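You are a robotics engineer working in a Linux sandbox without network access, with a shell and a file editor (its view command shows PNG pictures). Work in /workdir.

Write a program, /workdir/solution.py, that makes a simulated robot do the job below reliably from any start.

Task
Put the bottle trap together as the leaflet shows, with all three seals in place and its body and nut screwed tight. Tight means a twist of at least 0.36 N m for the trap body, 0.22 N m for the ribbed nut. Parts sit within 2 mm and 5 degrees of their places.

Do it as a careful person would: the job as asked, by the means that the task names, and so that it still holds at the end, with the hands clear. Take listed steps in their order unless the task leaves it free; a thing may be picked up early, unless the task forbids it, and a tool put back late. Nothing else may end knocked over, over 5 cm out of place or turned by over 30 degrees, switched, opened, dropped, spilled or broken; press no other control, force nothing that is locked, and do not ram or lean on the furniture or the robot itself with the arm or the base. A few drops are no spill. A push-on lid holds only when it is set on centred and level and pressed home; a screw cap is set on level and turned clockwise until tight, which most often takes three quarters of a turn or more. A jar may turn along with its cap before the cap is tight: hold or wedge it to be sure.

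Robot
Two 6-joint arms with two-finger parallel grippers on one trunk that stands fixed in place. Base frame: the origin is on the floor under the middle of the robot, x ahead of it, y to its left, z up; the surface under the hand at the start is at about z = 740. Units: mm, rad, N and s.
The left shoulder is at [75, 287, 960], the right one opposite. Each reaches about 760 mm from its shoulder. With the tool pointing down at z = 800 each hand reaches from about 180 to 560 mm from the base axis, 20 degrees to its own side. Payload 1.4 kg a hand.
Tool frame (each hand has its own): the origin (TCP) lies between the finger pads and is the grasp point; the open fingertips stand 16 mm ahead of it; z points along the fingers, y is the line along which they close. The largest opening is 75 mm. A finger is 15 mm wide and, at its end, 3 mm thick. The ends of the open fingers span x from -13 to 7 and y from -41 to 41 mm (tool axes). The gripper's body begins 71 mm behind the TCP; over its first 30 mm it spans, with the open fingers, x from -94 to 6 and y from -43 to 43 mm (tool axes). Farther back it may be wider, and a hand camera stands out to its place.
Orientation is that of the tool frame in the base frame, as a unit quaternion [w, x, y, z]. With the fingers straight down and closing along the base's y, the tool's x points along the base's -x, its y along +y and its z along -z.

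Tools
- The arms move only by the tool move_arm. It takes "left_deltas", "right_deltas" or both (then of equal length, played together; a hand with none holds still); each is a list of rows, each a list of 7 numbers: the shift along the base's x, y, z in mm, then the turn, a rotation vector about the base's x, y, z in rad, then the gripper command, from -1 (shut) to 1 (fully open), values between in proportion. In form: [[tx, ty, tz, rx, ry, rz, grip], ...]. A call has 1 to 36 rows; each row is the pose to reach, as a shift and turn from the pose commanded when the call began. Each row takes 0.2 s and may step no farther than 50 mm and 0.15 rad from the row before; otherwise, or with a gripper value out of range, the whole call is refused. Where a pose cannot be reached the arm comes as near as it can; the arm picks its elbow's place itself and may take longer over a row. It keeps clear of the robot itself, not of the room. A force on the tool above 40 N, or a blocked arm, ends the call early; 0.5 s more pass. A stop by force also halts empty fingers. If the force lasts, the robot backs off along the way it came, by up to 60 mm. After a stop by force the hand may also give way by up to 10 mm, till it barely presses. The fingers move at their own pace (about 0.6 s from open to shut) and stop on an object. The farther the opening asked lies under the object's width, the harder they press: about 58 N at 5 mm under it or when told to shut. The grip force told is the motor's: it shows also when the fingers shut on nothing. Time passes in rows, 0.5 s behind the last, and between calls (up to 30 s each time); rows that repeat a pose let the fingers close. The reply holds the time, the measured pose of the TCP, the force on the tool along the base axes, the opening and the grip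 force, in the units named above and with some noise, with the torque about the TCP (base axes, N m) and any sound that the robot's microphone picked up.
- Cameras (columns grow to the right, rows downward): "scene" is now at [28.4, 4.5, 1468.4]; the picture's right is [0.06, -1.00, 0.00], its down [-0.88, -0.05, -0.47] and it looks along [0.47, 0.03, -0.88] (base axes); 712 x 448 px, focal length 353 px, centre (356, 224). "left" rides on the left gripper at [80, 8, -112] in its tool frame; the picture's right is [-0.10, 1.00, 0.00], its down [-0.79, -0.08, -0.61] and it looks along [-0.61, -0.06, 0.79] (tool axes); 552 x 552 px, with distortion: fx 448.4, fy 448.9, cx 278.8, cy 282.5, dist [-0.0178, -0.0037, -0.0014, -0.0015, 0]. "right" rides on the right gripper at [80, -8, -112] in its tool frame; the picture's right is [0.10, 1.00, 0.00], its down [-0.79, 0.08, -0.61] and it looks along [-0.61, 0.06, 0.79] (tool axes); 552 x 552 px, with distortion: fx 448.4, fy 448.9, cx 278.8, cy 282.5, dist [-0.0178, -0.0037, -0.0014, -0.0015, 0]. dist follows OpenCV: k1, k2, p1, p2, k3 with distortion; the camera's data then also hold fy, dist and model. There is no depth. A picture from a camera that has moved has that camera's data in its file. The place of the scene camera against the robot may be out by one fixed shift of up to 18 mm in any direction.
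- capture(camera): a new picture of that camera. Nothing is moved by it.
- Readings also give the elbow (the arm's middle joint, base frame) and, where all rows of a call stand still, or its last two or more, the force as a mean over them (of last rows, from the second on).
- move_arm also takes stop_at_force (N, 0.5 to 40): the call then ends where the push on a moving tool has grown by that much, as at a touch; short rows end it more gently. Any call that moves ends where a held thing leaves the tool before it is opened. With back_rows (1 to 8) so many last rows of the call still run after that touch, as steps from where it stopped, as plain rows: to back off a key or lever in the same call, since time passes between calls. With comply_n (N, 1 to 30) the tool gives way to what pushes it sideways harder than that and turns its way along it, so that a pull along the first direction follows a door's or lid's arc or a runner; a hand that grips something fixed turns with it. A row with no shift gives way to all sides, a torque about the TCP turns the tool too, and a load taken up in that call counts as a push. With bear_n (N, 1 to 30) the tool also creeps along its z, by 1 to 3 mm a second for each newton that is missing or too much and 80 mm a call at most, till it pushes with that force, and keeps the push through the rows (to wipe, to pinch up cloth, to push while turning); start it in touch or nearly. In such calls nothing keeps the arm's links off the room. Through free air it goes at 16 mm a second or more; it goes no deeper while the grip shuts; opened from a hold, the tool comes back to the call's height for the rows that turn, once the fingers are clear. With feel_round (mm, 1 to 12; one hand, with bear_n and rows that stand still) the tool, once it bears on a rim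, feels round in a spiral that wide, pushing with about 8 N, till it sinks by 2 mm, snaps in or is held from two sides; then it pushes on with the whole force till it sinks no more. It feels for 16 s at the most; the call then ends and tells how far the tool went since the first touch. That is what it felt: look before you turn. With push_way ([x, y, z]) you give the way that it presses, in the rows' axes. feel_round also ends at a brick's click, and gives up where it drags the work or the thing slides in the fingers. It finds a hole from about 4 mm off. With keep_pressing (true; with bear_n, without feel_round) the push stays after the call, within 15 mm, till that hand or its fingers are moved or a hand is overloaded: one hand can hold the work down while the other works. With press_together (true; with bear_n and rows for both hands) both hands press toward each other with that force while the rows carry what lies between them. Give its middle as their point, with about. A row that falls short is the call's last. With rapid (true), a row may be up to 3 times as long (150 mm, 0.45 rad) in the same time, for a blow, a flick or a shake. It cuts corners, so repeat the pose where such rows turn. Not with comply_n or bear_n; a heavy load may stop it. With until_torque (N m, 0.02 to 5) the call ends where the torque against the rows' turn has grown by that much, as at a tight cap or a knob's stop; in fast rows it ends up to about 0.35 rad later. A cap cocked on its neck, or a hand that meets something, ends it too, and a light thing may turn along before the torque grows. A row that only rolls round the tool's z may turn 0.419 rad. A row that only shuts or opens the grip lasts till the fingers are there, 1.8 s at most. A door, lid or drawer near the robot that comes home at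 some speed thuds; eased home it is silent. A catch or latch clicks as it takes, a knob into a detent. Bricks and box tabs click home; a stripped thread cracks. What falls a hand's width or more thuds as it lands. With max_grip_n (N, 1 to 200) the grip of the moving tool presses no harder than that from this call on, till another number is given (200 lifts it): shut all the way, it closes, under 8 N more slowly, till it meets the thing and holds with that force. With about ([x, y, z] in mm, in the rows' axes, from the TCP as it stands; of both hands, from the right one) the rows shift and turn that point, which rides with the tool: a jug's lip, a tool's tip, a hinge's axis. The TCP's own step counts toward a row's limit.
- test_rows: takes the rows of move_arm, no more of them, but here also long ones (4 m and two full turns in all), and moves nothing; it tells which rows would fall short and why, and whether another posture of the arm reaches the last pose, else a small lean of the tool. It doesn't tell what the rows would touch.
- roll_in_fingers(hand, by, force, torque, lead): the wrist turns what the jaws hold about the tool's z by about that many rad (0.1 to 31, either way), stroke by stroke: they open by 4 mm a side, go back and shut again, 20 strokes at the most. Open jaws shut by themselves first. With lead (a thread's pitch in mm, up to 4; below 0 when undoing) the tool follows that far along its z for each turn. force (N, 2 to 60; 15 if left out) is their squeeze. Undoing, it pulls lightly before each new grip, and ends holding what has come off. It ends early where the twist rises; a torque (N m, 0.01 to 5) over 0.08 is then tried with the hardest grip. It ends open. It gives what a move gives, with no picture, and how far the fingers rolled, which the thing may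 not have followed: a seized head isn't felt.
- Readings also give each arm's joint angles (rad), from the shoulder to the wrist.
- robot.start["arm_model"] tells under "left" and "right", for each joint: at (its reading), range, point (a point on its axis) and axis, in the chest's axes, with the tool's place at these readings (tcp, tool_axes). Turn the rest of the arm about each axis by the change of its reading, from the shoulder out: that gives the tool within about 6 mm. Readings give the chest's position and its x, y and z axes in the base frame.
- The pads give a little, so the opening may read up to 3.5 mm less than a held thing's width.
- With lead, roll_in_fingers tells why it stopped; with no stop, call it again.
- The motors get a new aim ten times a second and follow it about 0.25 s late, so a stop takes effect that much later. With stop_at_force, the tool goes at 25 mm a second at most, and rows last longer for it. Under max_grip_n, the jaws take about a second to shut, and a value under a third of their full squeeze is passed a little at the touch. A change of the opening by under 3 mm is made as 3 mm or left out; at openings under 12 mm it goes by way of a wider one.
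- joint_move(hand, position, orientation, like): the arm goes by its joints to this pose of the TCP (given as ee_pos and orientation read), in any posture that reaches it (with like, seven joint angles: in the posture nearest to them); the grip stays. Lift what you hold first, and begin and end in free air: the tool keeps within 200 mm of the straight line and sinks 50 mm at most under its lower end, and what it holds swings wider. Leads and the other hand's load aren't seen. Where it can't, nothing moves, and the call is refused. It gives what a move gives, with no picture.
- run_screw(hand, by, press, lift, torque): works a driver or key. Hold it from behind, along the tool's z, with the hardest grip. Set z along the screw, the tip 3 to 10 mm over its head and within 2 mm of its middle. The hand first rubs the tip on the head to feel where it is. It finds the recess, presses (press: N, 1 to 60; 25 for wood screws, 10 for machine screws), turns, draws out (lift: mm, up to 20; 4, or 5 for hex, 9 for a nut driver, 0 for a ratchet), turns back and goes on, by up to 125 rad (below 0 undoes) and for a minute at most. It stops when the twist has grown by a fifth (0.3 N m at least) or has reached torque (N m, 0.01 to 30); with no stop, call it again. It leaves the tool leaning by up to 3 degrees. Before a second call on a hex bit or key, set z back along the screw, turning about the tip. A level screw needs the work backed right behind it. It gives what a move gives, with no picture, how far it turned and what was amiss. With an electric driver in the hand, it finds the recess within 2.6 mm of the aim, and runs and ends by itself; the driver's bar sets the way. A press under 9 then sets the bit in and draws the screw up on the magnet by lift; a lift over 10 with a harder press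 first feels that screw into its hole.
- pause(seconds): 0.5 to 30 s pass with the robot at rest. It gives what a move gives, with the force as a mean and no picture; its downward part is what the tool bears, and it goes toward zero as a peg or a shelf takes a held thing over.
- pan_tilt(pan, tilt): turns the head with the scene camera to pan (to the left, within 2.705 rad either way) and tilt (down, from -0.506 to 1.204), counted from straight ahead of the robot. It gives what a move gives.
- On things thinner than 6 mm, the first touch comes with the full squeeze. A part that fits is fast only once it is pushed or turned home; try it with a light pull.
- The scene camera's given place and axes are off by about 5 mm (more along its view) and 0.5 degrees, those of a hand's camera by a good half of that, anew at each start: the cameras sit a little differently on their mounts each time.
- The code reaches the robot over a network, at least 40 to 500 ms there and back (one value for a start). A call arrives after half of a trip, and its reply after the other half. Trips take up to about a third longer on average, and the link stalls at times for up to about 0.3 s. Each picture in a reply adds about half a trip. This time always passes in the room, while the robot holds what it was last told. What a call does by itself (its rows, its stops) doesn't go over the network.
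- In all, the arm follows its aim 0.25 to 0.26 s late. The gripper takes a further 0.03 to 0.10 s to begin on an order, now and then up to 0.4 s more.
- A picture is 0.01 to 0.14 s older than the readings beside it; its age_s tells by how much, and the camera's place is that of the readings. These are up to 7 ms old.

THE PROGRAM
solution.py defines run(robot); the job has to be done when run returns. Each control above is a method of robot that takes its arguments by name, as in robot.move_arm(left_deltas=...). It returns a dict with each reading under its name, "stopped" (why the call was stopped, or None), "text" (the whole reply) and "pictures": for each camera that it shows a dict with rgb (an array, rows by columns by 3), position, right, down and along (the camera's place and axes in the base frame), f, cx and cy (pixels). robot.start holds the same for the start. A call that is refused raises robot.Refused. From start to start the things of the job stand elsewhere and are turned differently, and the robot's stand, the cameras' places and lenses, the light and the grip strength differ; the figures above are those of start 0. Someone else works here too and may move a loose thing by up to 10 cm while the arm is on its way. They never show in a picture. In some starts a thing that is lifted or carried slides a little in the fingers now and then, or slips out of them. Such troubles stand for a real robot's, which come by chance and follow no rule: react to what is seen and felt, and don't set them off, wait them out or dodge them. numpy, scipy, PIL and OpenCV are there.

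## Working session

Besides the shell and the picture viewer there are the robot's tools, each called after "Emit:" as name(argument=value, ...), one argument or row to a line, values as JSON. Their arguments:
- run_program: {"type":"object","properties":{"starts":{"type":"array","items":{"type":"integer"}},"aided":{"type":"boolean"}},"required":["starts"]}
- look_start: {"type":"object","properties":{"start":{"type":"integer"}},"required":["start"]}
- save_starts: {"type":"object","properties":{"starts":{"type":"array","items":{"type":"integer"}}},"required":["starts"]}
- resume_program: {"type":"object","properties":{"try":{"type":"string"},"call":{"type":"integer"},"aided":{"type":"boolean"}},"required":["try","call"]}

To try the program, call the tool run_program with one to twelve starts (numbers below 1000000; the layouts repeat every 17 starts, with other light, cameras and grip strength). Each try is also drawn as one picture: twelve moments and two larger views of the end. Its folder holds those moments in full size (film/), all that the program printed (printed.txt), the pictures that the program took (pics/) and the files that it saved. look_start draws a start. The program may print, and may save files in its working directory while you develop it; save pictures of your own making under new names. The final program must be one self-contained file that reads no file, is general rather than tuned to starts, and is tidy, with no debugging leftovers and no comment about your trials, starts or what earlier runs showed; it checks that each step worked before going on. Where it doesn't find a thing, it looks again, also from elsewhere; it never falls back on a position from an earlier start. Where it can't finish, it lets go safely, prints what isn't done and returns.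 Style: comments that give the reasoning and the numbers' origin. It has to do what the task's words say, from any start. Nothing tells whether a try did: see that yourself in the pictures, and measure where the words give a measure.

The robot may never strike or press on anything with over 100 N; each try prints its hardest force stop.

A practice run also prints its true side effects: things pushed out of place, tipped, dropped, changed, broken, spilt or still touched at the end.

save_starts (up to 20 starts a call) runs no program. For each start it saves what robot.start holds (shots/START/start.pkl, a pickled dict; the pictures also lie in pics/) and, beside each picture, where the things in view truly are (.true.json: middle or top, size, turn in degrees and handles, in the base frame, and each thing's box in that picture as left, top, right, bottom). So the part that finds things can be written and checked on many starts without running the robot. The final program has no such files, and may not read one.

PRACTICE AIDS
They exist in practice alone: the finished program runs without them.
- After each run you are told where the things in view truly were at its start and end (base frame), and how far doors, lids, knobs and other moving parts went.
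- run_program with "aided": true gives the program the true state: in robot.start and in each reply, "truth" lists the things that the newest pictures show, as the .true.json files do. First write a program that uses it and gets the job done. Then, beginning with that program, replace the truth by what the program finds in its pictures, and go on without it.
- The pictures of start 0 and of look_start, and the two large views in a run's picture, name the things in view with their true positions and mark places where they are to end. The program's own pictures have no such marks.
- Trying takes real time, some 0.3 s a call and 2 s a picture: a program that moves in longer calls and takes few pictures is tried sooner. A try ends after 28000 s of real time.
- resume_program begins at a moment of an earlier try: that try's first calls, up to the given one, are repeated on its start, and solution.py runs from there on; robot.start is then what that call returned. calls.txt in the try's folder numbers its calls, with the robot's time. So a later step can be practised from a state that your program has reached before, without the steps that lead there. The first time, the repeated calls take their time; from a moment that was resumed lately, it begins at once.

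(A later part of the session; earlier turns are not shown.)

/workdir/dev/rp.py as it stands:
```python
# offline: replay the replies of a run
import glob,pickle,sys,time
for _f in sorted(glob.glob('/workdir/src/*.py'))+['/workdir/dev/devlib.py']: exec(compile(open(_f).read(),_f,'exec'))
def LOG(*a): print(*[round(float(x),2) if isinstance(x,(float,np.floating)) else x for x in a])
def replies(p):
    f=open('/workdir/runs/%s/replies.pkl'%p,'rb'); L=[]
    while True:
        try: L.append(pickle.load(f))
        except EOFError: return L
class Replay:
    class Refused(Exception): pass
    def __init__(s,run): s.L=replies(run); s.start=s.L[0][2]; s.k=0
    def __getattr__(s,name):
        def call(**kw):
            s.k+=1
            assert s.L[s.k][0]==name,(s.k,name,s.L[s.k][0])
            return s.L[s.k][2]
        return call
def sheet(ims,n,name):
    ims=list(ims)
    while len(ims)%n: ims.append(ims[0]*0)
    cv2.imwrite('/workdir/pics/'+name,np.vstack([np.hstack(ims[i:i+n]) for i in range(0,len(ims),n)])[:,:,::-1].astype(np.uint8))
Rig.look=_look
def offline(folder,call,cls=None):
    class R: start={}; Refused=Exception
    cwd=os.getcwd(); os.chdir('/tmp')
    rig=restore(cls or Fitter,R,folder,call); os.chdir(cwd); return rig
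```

```bash
cd /workdir && cat src/f_rig.py
```

```text
# ---------------------------------------------------------------------------------------------------------------
# Moving and looking.

def paced(q, poses, shift, angle):
    """Rows along a fine path of joint angles, with steps up to shift (mm) and angle (rad), easing in and out."""
    steps = np.array([gap(a, b) for a, b in zip(poses[:-1], poses[1:])])
    way = np.r_[0, np.cumsum(np.maximum(np.linalg.norm(steps[:, :3], axis=1) / shift,
                                        np.linalg.norm(steps[:, 3:], axis=1) / angle) + 1e-6)]
    count, speeds = 1, np.zeros(1)
    while speeds.sum() < way[-1]:
        k = np.arange(count)  # no step under 2 mm: the arm does not answer to very small ones
        speeds, count = np.clip(np.minimum((k + 1) / 2.5, (count - k - 0.5) / 3), min(1, 2.2 / shift), 1), count + 1
    marks = np.cumsum(speeds) / speeds.sum() * way[-1]
    return np.stack([np.interp(marks, way, column) for column in q.T], axis=1)


class Rig:
    """The robot with what it knows of itself and of the room."""
    PLATE = (-300, -410, 0), (170, 410, 895)  # the plate that carries the arms, and the trunk below it
    POLE = (-20, -50, 0), (90, 50, 1500)      # the head's mast
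    WALL = 505.0, 380.0                       # how far to the right of the board's middle, and of the robot's, it is free

    def __init__(self, robot):
        self.robot, self.world = robot, Filter()
        self.hands = [Hand(self.world, name, robot.start) for name in ("left", "right")]
        self.eyes = {hand.name: hand.eye for hand in self.hands}
        self.eyes["scene"] = Frame(self.world, GROUND, np.eye(4), np.zeros((6, 6)))
        self.board, self.leaflet = Thing(self.world, "board", BOARD), Thing(self.world, "leaflet", LEAFLET)
        self.parts = {name: Thing(self.world, name, shape) for name, shape in PARTS.items()}

    def other(self, hand):
        return self.hands[hand is self.hands[0]]

    def family(self, part):
        """The part and all that is built together with it."""
        return [other for other in self.parts.values() if other.root() is part.root()]

    def skin(self, parts, frame):
        return np.vstack([np.zeros((0, 3))] + [moved(inv(frame.pose()) @ part.pose(), part.shape.skin) for part in parts])

    def cargo(self, hand):
        """Points on what the hand carries, in tool axes."""
        return self.skin([part for part in self.parts.values() if part.root().parent is hand], hand)

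    # -- Room

    def distance(self, points, but=()):
        """From points to the furniture, the robot's stand and the things that lie about."""
        near = [points[..., 2] - TABLE, box_distance(points, *self.PLATE), box_distance(points, *self.POLE)]
        if self.board.known:
            near.append(np.maximum(self.WALL[0] - moved(inv(self.board.pose()), points)[..., 0],
                                   self.WALL[1] + points[..., 1]))
        # A part that is missing may be standing anywhere.
        near += [points[..., 2] - BOARD_TOP - 2 * part.shape.half for part in self.parts.values()
                 if not part.known and part not in but]
        near = np.min(near, axis=0)
        for thing in [self.board, self.leaflet, *self.parts.values()]:
            if thing.known and thing not in but and thing.root().parent is GROUND:
                local = moved(inv(thing.pose()), points)
                # Only points that can come nearer than 40 mm matter.
                close = (local[..., 2] < 55 if thing is self.board else local[..., 1] > -90 if thing is self.leaflet
                         else np.sum(local ** 2, axis=-1) < (thing.shape.reach + 90) ** 2)
                near[close] = np.minimum(near[close], thing.shape.distance(local[close]))
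        return near

    def clearance(self, hand, q, opening=None, cargo=np.zeros((0, 3)), but=()):
        centres, radii = hand.balls(q, hand.opening if opening is None else opening, cargo)
        return (self.distance(centres, but) - radii).min(axis=-1)

    def gaps_to_other(self, hand, centres, radii, stance=None):
        """From balls of one arm to the other arm, as it stands or at these joint angles."""
        other = self.other(hand)
        theirs, large = other.balls(other.q if stance is None else stance, other.opening, self.cargo(other))
        squares = np.sum(centres ** 2, axis=-1)[..., None] + np.sum(theirs ** 2, axis=-1) - 2 * centres @ theirs.T
        return (np.sqrt(np.maximum(squares, 0)) - large).min(axis=-1) - radii

    def apart(self, hand, q, stance=None):
        return self.gaps_to_other(hand, *hand.balls(q, hand.opening, self.cargo(hand)), stance).min(axis=-1)

    # -- Moving

    def take_reply(self, reply):
        for hand in self.hands:
            hand.read(reply)
        self.reply = reply

    def drive(self, aims, **options):
        """Send rows of joint aims ({hand: rows}) as tool poses. Returns why it stopped early, if it did."""
        count = max(len(rows) for rows in aims.values())
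        aims = {hand: np.vstack([rows] + [rows[-1]] * (count - len(rows))) for hand, rows in aims.items()}
        for part in np.array_split(np.arange(count), -(-count // 36)):
            deltas = {}
            for hand, rows in aims.items():
                start, spin, deltas[hand.name + "_deltas"] = hand.kin.forward(hand.aim)[0], np.zeros(3), []
                for T in hand.kin.forward(rows[part])[0]:
                    short = Rotation.from_matrix(T[:3, :3] @ start[:3, :3].T).as_rotvec()
                    spin = min(short, short - 2 * np.pi * unit(short), key=lambda v: np.linalg.norm(v - spin))
                    deltas[hand.name + "_deltas"].append(np.r_[T[:3, 3] - start[:3, 3], spin, hand.grip].tolist())
            self.take_reply(self.robot.move_arm(**deltas, **options))
            stopped = self.reply["stopped"] or ("out of reach" in self.reply["text"] and "out of reach")
            for hand, rows in aims.items():
                hand.aim = hand.q if stopped else rows[part[-1]]
            if any(hand.load and not hand.holds() for hand in self.hands) or "left the tool" in (stopped or ""):
                raise Stuck("a part slipped out of the fingers")
            if stopped:
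                return stopped

    def follow(self, paths, shift=42.0, angle=0.135, free=True, **options):
        """Move along fine paths of joint angles ({hand: path}). Each joint's aim leads it by what friction holds
        it back, and by a trim for the load, which is learnt from how the moves through free air end."""
        aims = {}
        for hand, path in paths.items():
            rows, aims[hand] = paced(path, hand.kin.forward(path)[0], shift, angle), []
            for step, row in zip(np.diff(np.vstack([hand.q, rows]), axis=0), rows):
                hand.way = np.clip(hand.way + step / (0.15 * DEG), -1, 1)
                aims[hand].append(row + hand.trim + hand.way * hand.FRICTION)
        stopped = self.drive(aims, **options)
        if stopped:
            raise Stuck(stopped)
        for hand, path in paths.items():
            if free:
                hand.trim = np.clip(0.9 * hand.trim + (0.2 if shift > 20 else 0.3) * (path[-1] - hand.q), -DEG, DEG)

    def line(self, hand, *goals):
        """Joint angles along straight lines through these true tool poses."""
        ends = [hand.pose(), *goals]
        path = hand.solve(np.array([between(a, b, share) for a, b in zip(ends[:-1], ends[1:])
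                                    for share in np.linspace(0, 1, 12)]))
        if hand.kin.leeway(path[1:]).min() < min(-0.02, hand.kin.leeway(hand.q) - 0.01):
            raise Stuck("a straight move leaves the reach of the arm")
        return path

    def glide(self, hand, *goals, speed=60.0, **options):
        self.follow({hand: self.line(hand, *goals)}, shift=speed * 0.2, angle=min(0.13, speed * 0.002), **options)

    def route(self, hand, goal):
        """A smooth path to these joint angles that keeps clear of everything, or None. It is a Bezier curve in
        joint space; its inner points are the ends raised, and then scattered more and more."""
        cargo, random = self.cargo(hand), np.random.default_rng(0)
        t = np.linspace(0, 1, 41)[:, None]
        weights = np.hstack([(1 - t) ** 3, 3 * t * (1 - t) ** 2, 3 * t * t * (1 - t), t ** 3])
        ends = np.array([hand.q, goal])
        ups = np.array([np.linalg.lstsq(hand.kin.jacobian(q) * np.r_[1, 1, 1, 50, 50, 50][:, None], np.r_[Z, 0, 0, 0],
                                        rcond=None)[0] for q in ends])
        for scatter in (0, 0.15, 0.3, 0.5, 0.7):
            heights = np.array([(a, b) for a in (0, 60, 130, 220) for b in (0, 60, 130, 220)])
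            inner = ends + np.diff(ends, axis=0) * [[1], [-1]] * (heights[..., None] == 0) / 3 + heights[..., None] * ups
            inner = np.repeat(inner, 3 if scatter else 1, axis=0)
            inner = inner + scatter * random.standard_normal(inner.shape)
            paths = weights @ np.concatenate([np.tile(hand.q, (len(inner), 1, 1)), inner,
                                              np.tile(goal, (len(inner), 1, 1))], axis=1)
            paths = paths[hand.kin.leeway(paths).min(axis=1) >= min(0.02, hand.kin.leeway(ends).min() - 0.005)]
            for path in paths[np.argsort(np.linalg.norm(np.diff(paths, axis=1), axis=2).sum(axis=1))]:
                # 25 mm to spare on the way, for the arm cuts corners; near its ends no less than it has there.
                centres, radii = hand.balls(path, max(hand.opening, 37.5 * (hand.grip + 1)), cargo)
                have = np.minimum(self.distance(centres) - radii, self.gaps_to_other(hand, centres, radii) - 15)
                need = np.min([np.minimum(have[k], 12) - 1 + 0.12 * np.linalg.norm(centres - centres[k], axis=-1)
                               for k in (0, -1)], axis=0)
                if (have >= np.minimum(need, 25)).all():
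                    return path

    def travel(self, hand, goals, then=(), first=True):
        """Go to the first of these joint angles to which there is a way, and tell whether there was one. If this arm
        comes first, the other gives way where it would hinder that or the poses to follow."""
        for goal in goals:
            needs = np.array([goal, *(hand.solve(T) for T in then)])
            path = self.route(hand, goal) if not first or self.apart(hand, needs).min() > 40 else None
            if path is None and first and self.park(self.other(hand)):
                path = self.route(hand, goal)
            if path is not None:
                self.follow({hand: path})
                return True
        return False

    def park(self, *hands):
        """Move arms out to their own sides, where they hide nothing from the head. Tells whether any moved."""
        goals = {hand: hand.solve(pose([250, 30 + hand.side * 330, 990], DOWN)) for hand in hands}
        paths = {hand: self.route(hand, goal) for hand, goal in goals.items() if np.abs(goal - hand.q).max() > 0.1}
        paths = {hand: path for hand, path in paths.items() if path is not None}
        if paths:
            self.follow(paths)
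        return bool(paths)

    def relax(self, hand):
        """Aim the joints where they are, so that the arm does not spring when it is let go."""
        hand.way = np.zeros(6)
        self.drive({hand: np.array([hand.q + hand.trim] * 2)})

    def fingers(self, hand, opening, **options):
        hand.grip = float(np.clip(opening / 37.5 - 1, -1, 1))
        return self.drive({hand: hand.aim[None]}, **options)

    def lean(self, hand, T, force, rows=4, torque=(0, 0, 0), **options):
        """Press with this force, the tool being at pose T. The joints are springs, so each is aimed as far
        beyond as its share of the force takes; a straight line beyond would also push sideways."""
        q = hand.solve(T)
        aim = q + hand.kin.jacobian(q).T @ np.r_[np.array(force) / 1000, torque] / hand.STIFFNESS
        shares = np.linspace(0, 1, rows + 1)[1:, None]
        return self.drive({hand: np.vstack([hand.aim + shares * (aim - hand.aim), aim, aim])}, **options)

    # -- Looking

    def picture(self, camera):
        """A new picture, with the arms masked out."""
        data = self.robot.capture(camera=camera)["pictures"][camera]
        if camera == "scene":  # the task gives its place as off by up to 18 + 5 mm and half a degree
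            self.eyes[camera].reset(GROUND, camera_pose(data), spread_of(10, 0.5))
        picture = Picture(data)
        picture.camera, picture.eye = camera, self.eyes[camera]
        self.mask(picture)
        return picture

    def mask(self, picture):
        view = inv(picture.eye.pose())
        for hand in self.hands:
            gripper, links = hand.hulls()
            for points in gripper + ([] if hand.name == picture.camera else links):
                picture.cover(moved(view, points), 4)

    def blockers(self, view, but):
        return [(part.shape, view @ part.pose()) for part in self.parts.values() if part.known and part is not but]

    def jolt(self, part, shift, degrees):
        """The part may have moved by about this much, with all that is built together with it."""
        root = part.root()
        if root.standing:
            root.doubt(spread_of((shift, shift, 0), (0, 0, 2 * degrees)))
        else:
            lever = adjoint(inv(root.pose()) @ part.pose())
            root.doubt(lever @ spread_of(shift, degrees) @ lever.T)

    def fit(self, picture, thing):
        """The thing's best fit near its expected place, and the error that even a perfect one has."""
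        prior, spread = self.world.expect(thing, picture.eye)
        # The outlines are good to 0.2 mm; on a part that is half a degree, and half a percent of its distance.
        floor = spread_of(0.2, 0.1 if thing is self.board else 0.5)
        if thing is not self.board:
            floor[:3, :3] += np.outer(*[0.005 * inv(prior)[:3, 3]] * 2)
        return match(picture, thing.shape, prior, spread + floor, self.blockers(inv(picture.eye.pose()), thing)), floor

    def measure(self, picture, thing, least=0.35, seek=False):
        """Fit a thing to the picture and take that in. Returns its quality, or None if it is not in view. With seek,
        a poor fit is tried again as if the thing had been pushed."""
        fit, floor = self.fit(picture, thing)
        if fit.count < 20 or fit.share < 0.15:
            return None
        if seek and fit.quality < 0.5:
            before = self.world.cov.copy()
            self.jolt(thing, 5, 8)
            wide = self.fit(picture, thing)[0]
            if wide.share > 0.3 and wide.quality > max(0.42, fit.quality + 0.12):
                self.log("wide", thing.name, fit.quality, wide.quality, gap(fit.pose, wide.pose) / SS)
                fit = wide
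            else:
                self.world.cov = before
        if fit.quality < least or fit.surprise > 25:
            return 0.0
        self.world.observe(thing, picture.eye, fit.pose, fit.info, fit.pull, floor)
        return fit.quality

    def look(self, camera, *things):
        """Take a picture and measure the board, these things, and the others that are in view."""
        picture = self.picture(camera)
        self.measure(picture, self.board)
        seen = {thing: self.measure(picture, thing, seek=True) for thing in things}
        return {part: seen[part] if part in seen else self.measure(picture, part, 0.5)
                for part in self.parts.values() if part.known}

    def calibrate_mounts(self):
        """The fingers in the first pictures tell where each camera sits on its hand."""
        for hand in self.hands:
            prior, spread = self.world.expect(hand, hand.eye)
            fit = match(Picture(self.robot.start["pictures"][hand.name]), Fingers(hand.opening), prior, spread)
            if fit.quality > 0.5:
                self.world.observe(hand, hand.eye, fit.pose, fit.info, fit.pull, spread_of(0.3, 0.2))
```

```bash
cd /workdir && cat src/g_find.py dev/devlib.py dev/dry.py
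```

```text
# ---------------------------------------------------------------------------------------------------------------
# Finding things whose places are not known.

def yaws(count):
    return [turn(Z * 2 * np.pi * k / count) for k in range(count)]


def level_spread(T, across, height, tilt, yaw):
    """A spread given in level axes at T's origin, as one in T's own axes."""
    R = np.kron(np.eye(2), T[:3, :3].T)
    return R @ spread_of((across, across, height), (tilt, tilt, yaw)) @ R.T


def sweep(picture, view, shape, start, offsets):
    """Slide a shape's edges from pose start over these level offsets. Returns the best score and its pose."""
    outline = Outline(picture, shape, view @ start, rough=True)
    few = slice(None, None, len(outline.pixels) // 70 + 1)
    if len(outline.pixels) < 12:
        return 0.0, start
    pixels = outline.pixels[few] + np.moveaxis(outline.flow[few, :, :3] @ (offsets @ start[:3, :3]).T, 2, 0)
    scores = balanced(picture.support(pixels, outline.inward[few], outline.paints[few]), outline.lengthwise[few])
    return float(scores.max()), pose(offsets[scores.argmax()]) @ start


def alike(A, B):
    return np.linalg.norm((A - B)[:3, 3]) < 15 and A[:3, 2] @ B[:3, 2] > 0.9


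def grid(half_x, half_y, step):
    xs, ys = (np.arange(-(half // step), half // step + 1) * step for half in (half_x, half_y))
    return np.array([(x, y, 0.0) for x in xs for y in ys])


TILE = grid(45, 45, 5)


def attitudes(part, fallen):
    """The ways in which a part may be laid out, and with fallen also those in which a fall may leave it."""
    quarter, half = turn(X * np.pi / 2), turn(X * np.pi)
    standing = [np.eye(3)] + [R @ turn(X * 18 * DEG) for R in yaws(6)]  # also with one side on the board's edge
    lying = [R @ quarter for R in yaws(24)]
    usual, rare = {"body": (lying + [R @ turn(Z * np.pi) for R in lying], yaws(18)),
                   "tube": (standing[:1] + lying, []), "pipe": (standing[:1] + lying, [half]),
                   "cup": (standing, lying + [half]), "nut": (standing, [half])}.get(part.name, (standing, []))
    return usual + rare * fallen


class Guess:
    """A pose at which a part may be, with how well and how much of it fitted in each picture; near ones count more."""

    def __init__(self, part, T):
        self.part, self.pose, self.spread, self.fits = part, T, level_spread(T, 4, 6, 5, 5), [(0.0, 0.0, 0.01)]

    def score(self):
        likeness, share, weight = np.array(self.fits).T
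        return float(np.average(likeness, weights=weight) * min(1, share.max() / 0.75))


class Finder(Rig):
    RAY = unit(np.array([0, -0.27, 1]))  # in a hand's picture, the direction that its fingers leave freest
    SIGHTS = np.array([pose(rotation=around @ turn(Y * (180 - slant) * DEG) @ roll)
                       for around in yaws(18) for slant in (12, 25, 38, 50, 62, 74) for roll in yaws(12)])

    def viewpoints(self, hand, target, distances, wish, stances=()):
        """A few sets of joint angles from which the hand's camera sees the target, from near and from about the
        direction wished. They keep clear of the other arm in these stances."""
        found, missing = [], [part for part in self.parts.values() if not part.known]
        for distance in distances:
            cameras = pose(target) @ self.SIGHTS @ pose(-distance * Z, swing(self.RAY, Z))
            q = hand.solve(cameras @ inv(hand.eye.local))
            leeway = hand.kin.leeway(q)
            q, eyes, leeway = q[leeway > 0.03], cameras[leeway > 0.03, :3, 3], leeway[leeway > 0.03]
            room = self.clearance(hand, q, cargo=self.cargo(hand))
            sight = target + np.linspace(55 / distance, 0.6, 8)[:, None, None] * (eyes - target)
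            clear = self.distance(sight, missing)
            for stance in stances:
                room = np.minimum(room, self.apart(hand, q, stance) - 10)
                clear = np.minimum(clear, self.gaps_to_other(hand, sight, 0, stance))
            score = (unit(eyes - target) @ unit(wish) + np.minimum(leeway, 0.2) + np.minimum(room, 40) / 200 - distance / 300
                     - 0.04 * np.linalg.norm(q - hand.q, axis=1) + np.minimum(clear.min(axis=0), 25) / 50)
            found += zip(score[room > 20], q[room > 20])
        return [q for _, q in sorted(found, key=lambda option: -option[0])[:20:5]]

    def overview(self, pan=0.0):
        """A picture from the head, with the arms out of the way."""
        self.park(*self.hands)
        self.take_reply(self.robot.pan_tilt(pan=pan, tilt=1.1))
        return self.picture("scene")

    def adopt(self, picture, thing, starts, spread):
        """Take the best fit from these poses, with a loose prior, as the thing's place."""
        view = inv(picture.eye.pose())
        fit = max((match(picture, thing.shape, view @ T, spread) for T in starts), key=lambda fit: fit.quality)
        if fit.quality > 0.3:
            found = picture.eye.pose() @ fit.pose
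            thing.reset(GROUND, pose(np.r_[found[:2, 3], starts[0][2, 3]], swing(found[:3, 2], Z) @ found[:3, :3]), spread)
            self.world.observe(thing, picture.eye, fit.pose, fit.info, fit.pull, spread_of(1, 0.3))
            thing.found = True

    def find_board(self, picture):
        """The board is the large brown patch. The rails tell which way round it lies."""
        camera = picture.eye.pose()
        tint = np.log((picture.rgb[..., 0] + 8) / (picture.rgb[..., 2] + 8))
        brown = cv2.morphologyEx(np.uint8(tint - np.median(tint) > 0.3), cv2.MORPH_OPEN, np.ones((3, 3)))
        v, u = np.nonzero(brown)
        rays = np.c_[(np.c_[u, v] - picture.centre) / picture.f, np.ones(len(u))] @ camera[:3, :3].T
        points = camera[:3, 3] + rays * (BOARD_TOP - camera[2, 3]) / rays[:, 2:]
        labels = cv2.connectedComponents(brown)[1][v, u]
        near = np.hypot(points[:, 0] - 400, points[:, 1]) < 350  # where both arms can work
        if near.sum() > 1000:
            patch = np.float32(points[labels == np.bincount(labels[near]).argmax(), :2])
            middle, (width, height), degrees = cv2.minAreaRect(patch)
            starts = [pose((*middle, BOARD_TOP), turn(Z * (degrees + 90 * (width < height) + flip) * DEG))
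                      for flip in (0, 180)]
            self.adopt(picture, self.board, starts, spread_of((14, 14, 0.1), (0.03, 0.03, 1.5)))

    def find_leaflet(self, picture):
        """It stands behind the board, about facing it."""
        view = inv(picture.eye.pose())
        tries = [sweep(picture, view, LEAFLET, self.board.pose() @ pose((x, y, TABLE - BOARD_TOP), turn(Z * yaw * DEG)),
                       grid(30, 30, 5)) for x in range(-120, 121, 60) for y in (190, 250, 310) for yaw in range(-18, 19, 2)]
        best = max(tries, key=lambda found: found[0])[1]
        self.adopt(picture, self.leaflet, [best], spread_of((8, 8, 0.5), (0.5, 0.1, 1.5)))

    def begin(self):
        """Find the board and the leaflet from the head."""
        self.calibrate_mounts()
        for pan in (0.0, 0.3, -0.3):
            picture = self.overview(pan)
            if not self.board.known:
                self.find_board(picture)
            if self.board.known and not self.leaflet.known:
                self.find_leaflet(picture)
            if self.leaflet.known:
                return
        raise Stuck("the board and its leaflet were not found")

    def snapshot(self, target, distance, wish):
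        """A picture of a place from an empty hand, with its view in the board's axes; None if none can get there."""
        for hand in sorted(self.hands, key=lambda hand: -hand.side * target[1]):
            if not hand.load and self.travel(hand, self.viewpoints(hand, target, (distance, distance + 50), wish)):
                picture = self.picture(hand.name)
                self.measure(picture, self.board, 0.3)
                picture.view = inv(picture.eye.pose()) @ self.board.pose()
                return picture

    def sightings(self, picture, part, turns, tiles):
        """The few poses at which the part's edges best fit a picture, sought tile by tile."""
        view, skin = picture.view @ inv(self.board.pose()), self.skin(self.family(part), part)
        corners = picture.project(moved(view, tiles[:, None] + grid(30, 30, 30) + 15 * Z))
        found = [sweep(picture.coarse(), view, part.shape, pose(tile - (skin @ R[2]).min() * Z, R), TILE)
                 for tile in tiles[picture.shows(corners).any(axis=1)] for R in turns]
        chosen = []
        for score, T in sorted(found, key=lambda hit: -hit[0]):
            if len(chosen) < 3 and score > 0.12 and not any(alike(T, other) for other in chosen) and self.vacant(part, T):
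                chosen.append(T)
        # The two ends of a lying part look much the same from afar.
        return chosen + [T @ pose(rotation=turn(X * np.pi)) for T in chosen[:1] if abs(T[2, 2]) < 0.5]

    def vacant(self, part, T):
        """Whether the part could be at this pose, for all that is known to be there; depth is good to some 10 mm."""
        skin = moved(T, part.shape.skin)
        return (min(skin[:, 2].min() - TABLE, LEAFLET.distance(moved(inv(self.leaflet.pose()), skin)).min()) > -12
                and self.distance(T[None, :3, 3], self.parts.values())[0] > -3
                and not any(other.known and np.linalg.norm((other.pose() - T)[:3, 3]) < 30
                            for other in self.parts.values()))

    def test(self, guess, picture, fresh):
        """Fit a guess to one more picture."""
        view = picture.view @ inv(self.board.pose())
        shape, T, blockers = guess.part.shape, view @ guess.pose, self.blockers(view, guess.part)
        spread = guess.spread + spread_of(1.0, 1.0)
        fit = match(picture, shape, T, spread, blockers) if fresh else Fit(picture, shape, T, T, spread, blockers, (8, 4))
        if fit.share > 0.3:
            guess.fits.append((fit.likeness, fit.share, fit.share * (300 / np.linalg.norm(T[:3, 3])) ** 2))
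            if fit.quality > 0.35:
                guess.pose, guess.spread = inv(view) @ fit.pose, np.linalg.inv(np.linalg.inv(guess.spread) + fit.info)

    def put_on_map(self, part, T):
        """The part was seen at pose T. One that stands level does so on the table or the board, a seal also on rails."""
        root, spread = part.root(), level_spread(T, 3, 4, 4, 4)
        foot = T[2, 3] + (self.skin(self.family(part), part) @ T[2, :3]).min()
        floors = [TABLE, BOARD_TOP] + [BOARD_TOP + 9] * (part.shape.paint != "plain")
        floor = min(floors, key=lambda height: abs(height - foot))
        if T[2, 2] > np.cos(6 * DEG) and abs(floor - foot) < 4:
            T = pose(T[:3, 3] + (floor - foot) * Z, swing(T[:3, 2], Z) @ T[:3, :3])
            spread = level_spread(T, 3, 2, 1.5, 3)
        offset = inv(root.pose()) @ part.pose()
        root.reset(self.board, inv(self.board.pose()) @ T @ inv(offset), adjoint(offset) @ spread @ adjoint(offset).T)
        root.hang(GROUND, 0)
        root.found = True

    def survey(self, parts, cells, wish, fallen):
        """Look at these places until the parts are found. A true fit scores 0.45 to 0.9 and a chance one mostly under
        0.4, so the best fit of all is inspected from near by and then taken, which rules out its rivals there."""
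        pictures, guesses, inspected = [], [], []
        tiles = grid(540, 360, 90)
        tiles[box_distance(tiles[:, :2], -BOARD.HALF, BOARD.HALF) > 0, 2] = TABLE - BOARD_TOP
        tiles, cells = moved(self.board.pose(), tiles), cells[self.distance(cells, self.parts.values()) > 5]
        tiles = tiles[np.abs(tiles[:, None] - cells)[..., :2].max(axis=2).min(axis=1) < 45]
        while not all(part.known for part in parts):
            guesses = [guess for guess in guesses if not guess.part.known and self.vacant(guess.part, guess.pose)]
            best = max(guesses, key=Guess.score, default=None)
            if best and best.score() > (0.47 if len(cells) else 0.35):
                target, distance = best.pose[:3, 3], 260
                if best.score() > 0.7 or any(np.linalg.norm(target - place) < 30 for place in inspected):
                    self.log("found", best.part.name, best.score(), (inv(self.board.pose()) @ best.pose)[:3, 3], best.pose[:3, 2] * 10, [(round(g.score(), 2), g.part.name) for g in guesses[:4] if g is not best])
                    self.put_on_map(best.part, best.pose)
                    continue
                # From the side, where its length shows, and from another way than before.
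                side = unit(np.cross(Z, best.pose[:3, 2] + 0.2 * Y))
                way = Z + 0.7 * side * np.sign(side @ ([370, 0, 0] - target))
                inspected.append(target)
            elif len(cells):
                crowd = np.sum(np.linalg.norm(cells[:, None] - cells, axis=2) < 110, axis=1)
                target, distance, way = cells[crowd.argmax()], 370, wish
            else:
                return
            cells = cells[np.linalg.norm(cells - target, axis=1) > 45]
            picture = self.snapshot(target, distance, way)
            self.log("snapshot", moved(inv(self.board.pose()), target), distance, len(cells), picture and picture.camera)
            if picture:
                around = moved(picture.view @ inv(self.board.pose()), cells[:, None] + grid(25, 25, 25))
                cells = cells[picture.shows(picture.project(around)).mean(axis=1) < 0.85]
                guesses = self.revise(guesses, [picture] + pictures, parts, fallen, tiles)
                pictures = [picture] + pictures[:5]

    def revise(self, guesses, pictures, parts, fallen, tiles):
        """The best guesses, once the first of these pictures has been taken into account."""
        new = [Guess(part, T) for part in parts if not part.known
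               for T in self.sightings(pictures[0], part, attitudes(part, fallen), tiles)]
        for guess in guesses + new:
            self.test(guess, pictures[0], True)
        for guess in new:
            for picture in pictures[1:]:
                if guess.score() > 0.3:
                    self.test(guess, picture, False)
        pictures[0].maps, pictures[0].small = {}, None
        kept = []
        for guess in sorted(guesses + new, key=Guess.score, reverse=True):
            if guess.score() > 0.3 and self.vacant(guess.part, guess.pose) and not any(
                    guess.part is old.part and alike(guess.pose, old.pose) for old in kept):
                kept.append(guess)
        return kept[:12]

    def find(self, parts, near=None):
        """Find parts round the place where they were lost, else on all the board and beside it, from two sides."""
        whole = moved(self.board.pose(), grid(360, 200, 40) + 15 * Z)
        if near is not None:
            self.survey(parts, np.r_[near[:2], BOARD_TOP + 15] + grid(120, 120, 40), Z - 0.3 * X, True)
        self.survey(parts, whole, Z - 0.3 * X, near is not None)
        self.survey(parts, whole, Z + 0.3 * X, True)
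        if not all(part.known for part in parts):
            raise Stuck("not found: " + ", ".join(part.name for part in parts if not part.known))

# ---- development only
import pickle,time,os,traceback
np.set_printoptions(precision=1,suppress=True,linewidth=200)
NAMES={'trap cup':'cup','cup seal':'seal','trap body':'body','dip tube':'tube','cone washer':'cone','ribbed nut':'nut','inlet pipe':'pipe','flat washer':'washer','trap parts board':'board'}
SS=np.array([1,1,1,DEG,DEG,DEG])
def LOG(*a):
    with open('log.txt','a') as f: print(*[round(float(x),2) if isinstance(x,(float,np.floating)) else x for x in a],file=f)
class Recorder:
    def __init__(s,robot,limit=900,keep=True):
        s.r=robot; s.start=robot.start; s.n=0; s.limit=limit; s.truth={}; s.t=0; s.t0=time.time(); s.keep=keep; s.Refused=robot.Refused
        s.note('start',{},robot.start)
    def note(s,name,kw,r):
        s.t=r.get('time_s',s.t)
        for t in r.get('truth',[]):
            if t['name'] in NAMES: s.truth[NAMES[t['name']]]=dict(t,n=s.n)
        if s.keep:
            with open('replies.pkl','ab') as f: pickle.dump((name,kw,dict(r)),f)
        ex=[l for l in r.get('text','').split('\n') if l and not l.startswith(('left_','right_','chest','head','time_s','left joints','right joints'))]
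        if ex and name not in('capture','start'): LOG('   TEXT',s.n,ex)
    def __getattr__(s,name):
        if name.startswith('__') or name=='r': raise AttributeError(name)
        def call(**kw):
            s.n+=1
            if s.n>s.limit: raise SystemExit('too many calls')
            r=getattr(s.r,name)(**kw); s.note(name,kw,r); return r
        return call
def say(rig,*a): LOG('[%d %.0f/%.0f]'%(rig.robot.n,rig.robot.t,time.time()-rig.robot.t0),*a)
Rig.log=say
def truepose(n,t):
    if n=='board': return pose(t['centre'][:2]+[750],turn(Z*t['yaw']*DEG))
    R=turn(Z*t['yaw']*DEG)@turn(X*t['tilt']*DEG)
    return pose(t['centre']-13.5*R[:,0]*(n=='body'),R)
def priors(rig):
    tr=rig.robot.truth
    D=rig.board.pose()@inv(truepose('board',tr['board']))
    for n,p in rig.parts.items():
        if n in tr:
            T=D@truepose(n,tr[n]); p.reset(GROUND,T,level_spread(T,4,1 if n=='body' else .5,3 if n=='body' else .3,3)); p.found=True
def tru(rig,*names):
    say(rig,'TRUTH',*['%s %s tilt %s yaw %s @%d;'%(n,t['centre'],t['tilt'],t['yaw'],t['n']) for n in names for t in [rig.robot.truth[n]]])
_mask=Rig.mask
def _keep(self,picture):
    _mask(self,picture); self.last_picture=picture
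Rig.mask=_keep
_look=Rig.look
def _looked(self,camera,*things,**kw):
    r=_look(self,camera,*things,**kw); P=self.last_picture
    im=np.clip(P.rgb*(150/max(np.percentile(P.rgb,90),1)),0,255).astype(np.uint8); im=cv2.resize(im,None,fx=2,fy=2)
    view=inv(P.eye.pose())
    for t in [self.board,*self.parts.values()]:
        if t.known:
            for u,v in Outline(P,t.shape,view@t.pose(),self.blockers(view,t)).pixels:
                cv2.circle(im,(int(round(2*u+.5)),int(round(2*v+.5))),1,(0,255,0) if r.get(t) else (255,0,255),-1)
    cv2.imwrite('o%03d.jpg'%self.robot.n,im[:,:,::-1],[1,85])
    with open('looks.pkl','ab') as f: pickle.dump(dict(n=self.robot.n,camera=camera,f=P.f,centre=P.centre,rgb=P.rgb.astype(np.float16),free=np.packbits(P.free),poses={k:view@t.pose() for k,t in self.parts.items() if t.known},quality={t.name:q for t,q in r.items()}),f)
    return r
Rig.look=_looked
def frames(rig):
    d={'ground':GROUND,'board':rig.board,'leaflet':rig.leaflet,**rig.parts}
    for h in rig.hands: d.update({h.name:h,h.name+'_base':h.base})
    d.update({k+'_eye':e for k,e in rig.eyes.items()})
    return d
def checkpoint(rig):
    F=frames(rig); name={id(v):k for k,v in F.items()}
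    def pack(o): return {k:('@',name[id(v)]) if id(v) in name else v for k,v in vars(o).items() if id(v) in name or v is None or isinstance(v,(set,np.ndarray,float,int,bool,np.floating,np.bool_))}
    st={k:pack(o) for k,o in F.items()}; st['rig']=pack(rig)
    pickle.dump((st,rig.world.cov,rig.robot.n,rig.robot.truth),open('cp%03d.pkl'%rig.robot.n,'wb')); say(rig,'CHECKPOINT')
def restore(cls,robot,folder,call,limit=900):
    st,cov,n,truth=pickle.load(open('/workdir/runs/%s/cp%03d.pkl'%(folder,call),'rb'))
    k=folder.split('start')[1]; first=pickle.load(open('/workdir/runs/%s/start.pkl'%folder,'rb'))
    rec=Recorder(robot,limit); rec.start=first; rec.n=n; rec.truth=truth
    pickle.dump(first,open('start.pkl','wb'))
    rig=cls(rec); F=frames(rig); F['rig']=rig
    for k,d in st.items():
        for a,v in d.items(): setattr(F[k],a,F[v[1]] if isinstance(v,tuple) else v)
    rig.world.cov=cov
    for h in rig.hands: h.tool=None
    return rig
def fresh(cls,robot,limit=900):
    pickle.dump(dict(robot.start),open('start.pkl','wb'))
    return cls(Recorder(robot,limit))
# dry run: kinematic robot, perfect sensing.  dry.py layout[f] ...
exec(open('/workdir/dev/rp.py').read())
import json
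CP={0:('027_start17',27),2:('027_start19',17),3:('027_start20',31),6:('027_start23',28),7:('027_start24',40),8:('027_start25',11),14:('027_start31',17),15:('027_start32',15),16:('027_start33',24)}
class Bot:
    class Refused(Exception): pass
    def __init__(s,rig):
        s.rig=rig; s.cmd={h.name:h.kin.forward(h.aim)[0] for h in rig.hands}; s.open={h.name:h.opening for h in rig.hands}; s.t=0; s.n=0; s.t0=time.time(); s.truth={}; s.width=0; s.worst=[]
    def reply(s):
        r=dict(stopped=None,text='')
        for h,T in s.cmd.items():
            x,y,z,w=Rotation.from_matrix(T[:3,:3]).as_quat()
            r.update({h+'_ee_pos':T[:3,3],h+'_orientation':[w,x,y,z],h+'_grip_width':s.open[h],h+'_ft_force':[0,0,0],h+'_moment':[0,0,0],h+'_finger_force':0})
        return r
    def move_arm(s,**kw):
        s.n+=1
        for hand in s.rig.hands:
            h=hand.name
            if h+'_deltas' in kw:
                rows=np.array(kw[h+'_deltas']); assert len(rows)<=36
                d=np.diff(np.vstack([np.zeros(7),rows]),axis=0)
                assert np.linalg.norm(d[:,:3],axis=1).max()<=50
                Rs=[np.eye(3)]+[turn(r[3:6]) for r in rows]
                assert max(np.linalg.norm(turn_of(b@a.T)) for a,b in zip(Rs,Rs[1:]))<.15
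                T=s.cmd[h]; s.cmd[h]=pose(T[:3,3]+rows[-1,:3],Rs[-1]@T[:3,:3]); n=len(rows)
                g=37.5*(rows[-1,6]+1); s.open[h]=g if g>0 else s.width if 'max_grip_n' in kw else s.open[h]
                q=hand.kin.inverse(s.cmd[h]); a=s.rig.apart(hand,q)
                if a<10 and not any(x.load is s.rig.cup for x in s.rig.hands) and s.rig.other(hand).load is None or a<-3: say(s.rig,'   !! arms',a)
                if hand.kin.leeway(q)<-.01: say(s.rig,'   !! leeway',hand.kin.leeway(q))
        s.t+=n*.2+1.1
        return s.reply()
    def pause(s,**kw): return s.reply()
class Dry(Fitter):
    def look(s,camera,*things): s.robot.n+=1; return {p:.7 for p in s.parts.values()}
    def picture(s,camera):
        class P: eye=s.eyes[camera]
        return P
    def measure(s,*a,**k): return .7
    def find_outlet(s,p): pass
    def clasp(s,hand,part,grasp,force): s.robot.width=grasp.width; super().clasp(hand,part,grasp,force)
    def check_seat(s,hand,part,base,h): part.reset(base,coaxial(inv(base.pose())@part.pose(),pose(h*Z)),spread_of(.3,.3))
    def wind(s,hand,part):
        super().wind(hand,part); s.k=getattr(s,'k',0)+1; return s.k%2==0
    def watch(s,hand,target,then=()):
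        q=s.other(hand).q; super().watch(hand,target,then); e=s.other(hand).eye.pose()[:3,3]-target; o=hand.eye.pose()[:3,3]-target
        say(s,'watch','moved' if np.abs(q-s.other(hand).q).max()>1e-3 else 'STAYED','dist %.0f slant %.0f apart %.0f'%(np.linalg.norm(e),angle_between(e,Z)/DEG,angle_between(e*[1,1,0],o*[1,1,0])/DEG))
class M: quality=.5
match=lambda *a,**k:M
Hand.FRICTION=np.zeros(6)
def world(k,flip=False):
    if k in CP: rig=offline(*CP[k],cls=Dry)
    else:
        st=pickle.load(open(f'/workdir/shots/{k}/start.pkl','rb'))
        class R: start=st
        rig=Dry(R); T={}
        for f in glob.glob(f'/workdir/shots/{k}/pics/*.true.json'):
            for t in json.load(open(f))['things']:
                if t['name'] in NAMES: T[NAMES[t['name']]]=t
        for n,t in T.items():
            th=rig.board if n=='board' else rig.parts[n]; P=truepose(n,t)
            if flip and abs(P[2,2])<.5: P=P@pose(rotation=turn(X*np.pi))
            th.reset(GROUND,P,spread_of(1,1)); th.found=True
        rig.leaflet.reset(GROUND,rig.board.pose()@pose((0,235,-10)),spread_of(1,1)); rig.leaflet.found=True
    for h in rig.hands: h.aim=h.q; h.trim=np.zeros(6)
    rig.robot=Bot(rig); return rig
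_say=say
QUIET=('close in','clasp','held','looks','align','lower','wind','tight','lifted','set down','carry')
Rig.log=lambda rig,*a: None if a[0] in QUIET else _say(rig,*a)
def dry(rig):
    tr=0
    while rig.undone() and tr<2:
        try: rig.advance()
        except Stuck as e: tr+=1; say(rig,'TROUBLE',e)
    try: rig.finish()
    except Stuck as e: say(rig,'TROUBLE',e)
    say(rig,'END',rig.undone())
if __name__=='__main__':
    for a in sys.argv[1:]:
        print('#### layout',a); dry(world(int(a.rstrip('f')),a.endswith('f')))
```

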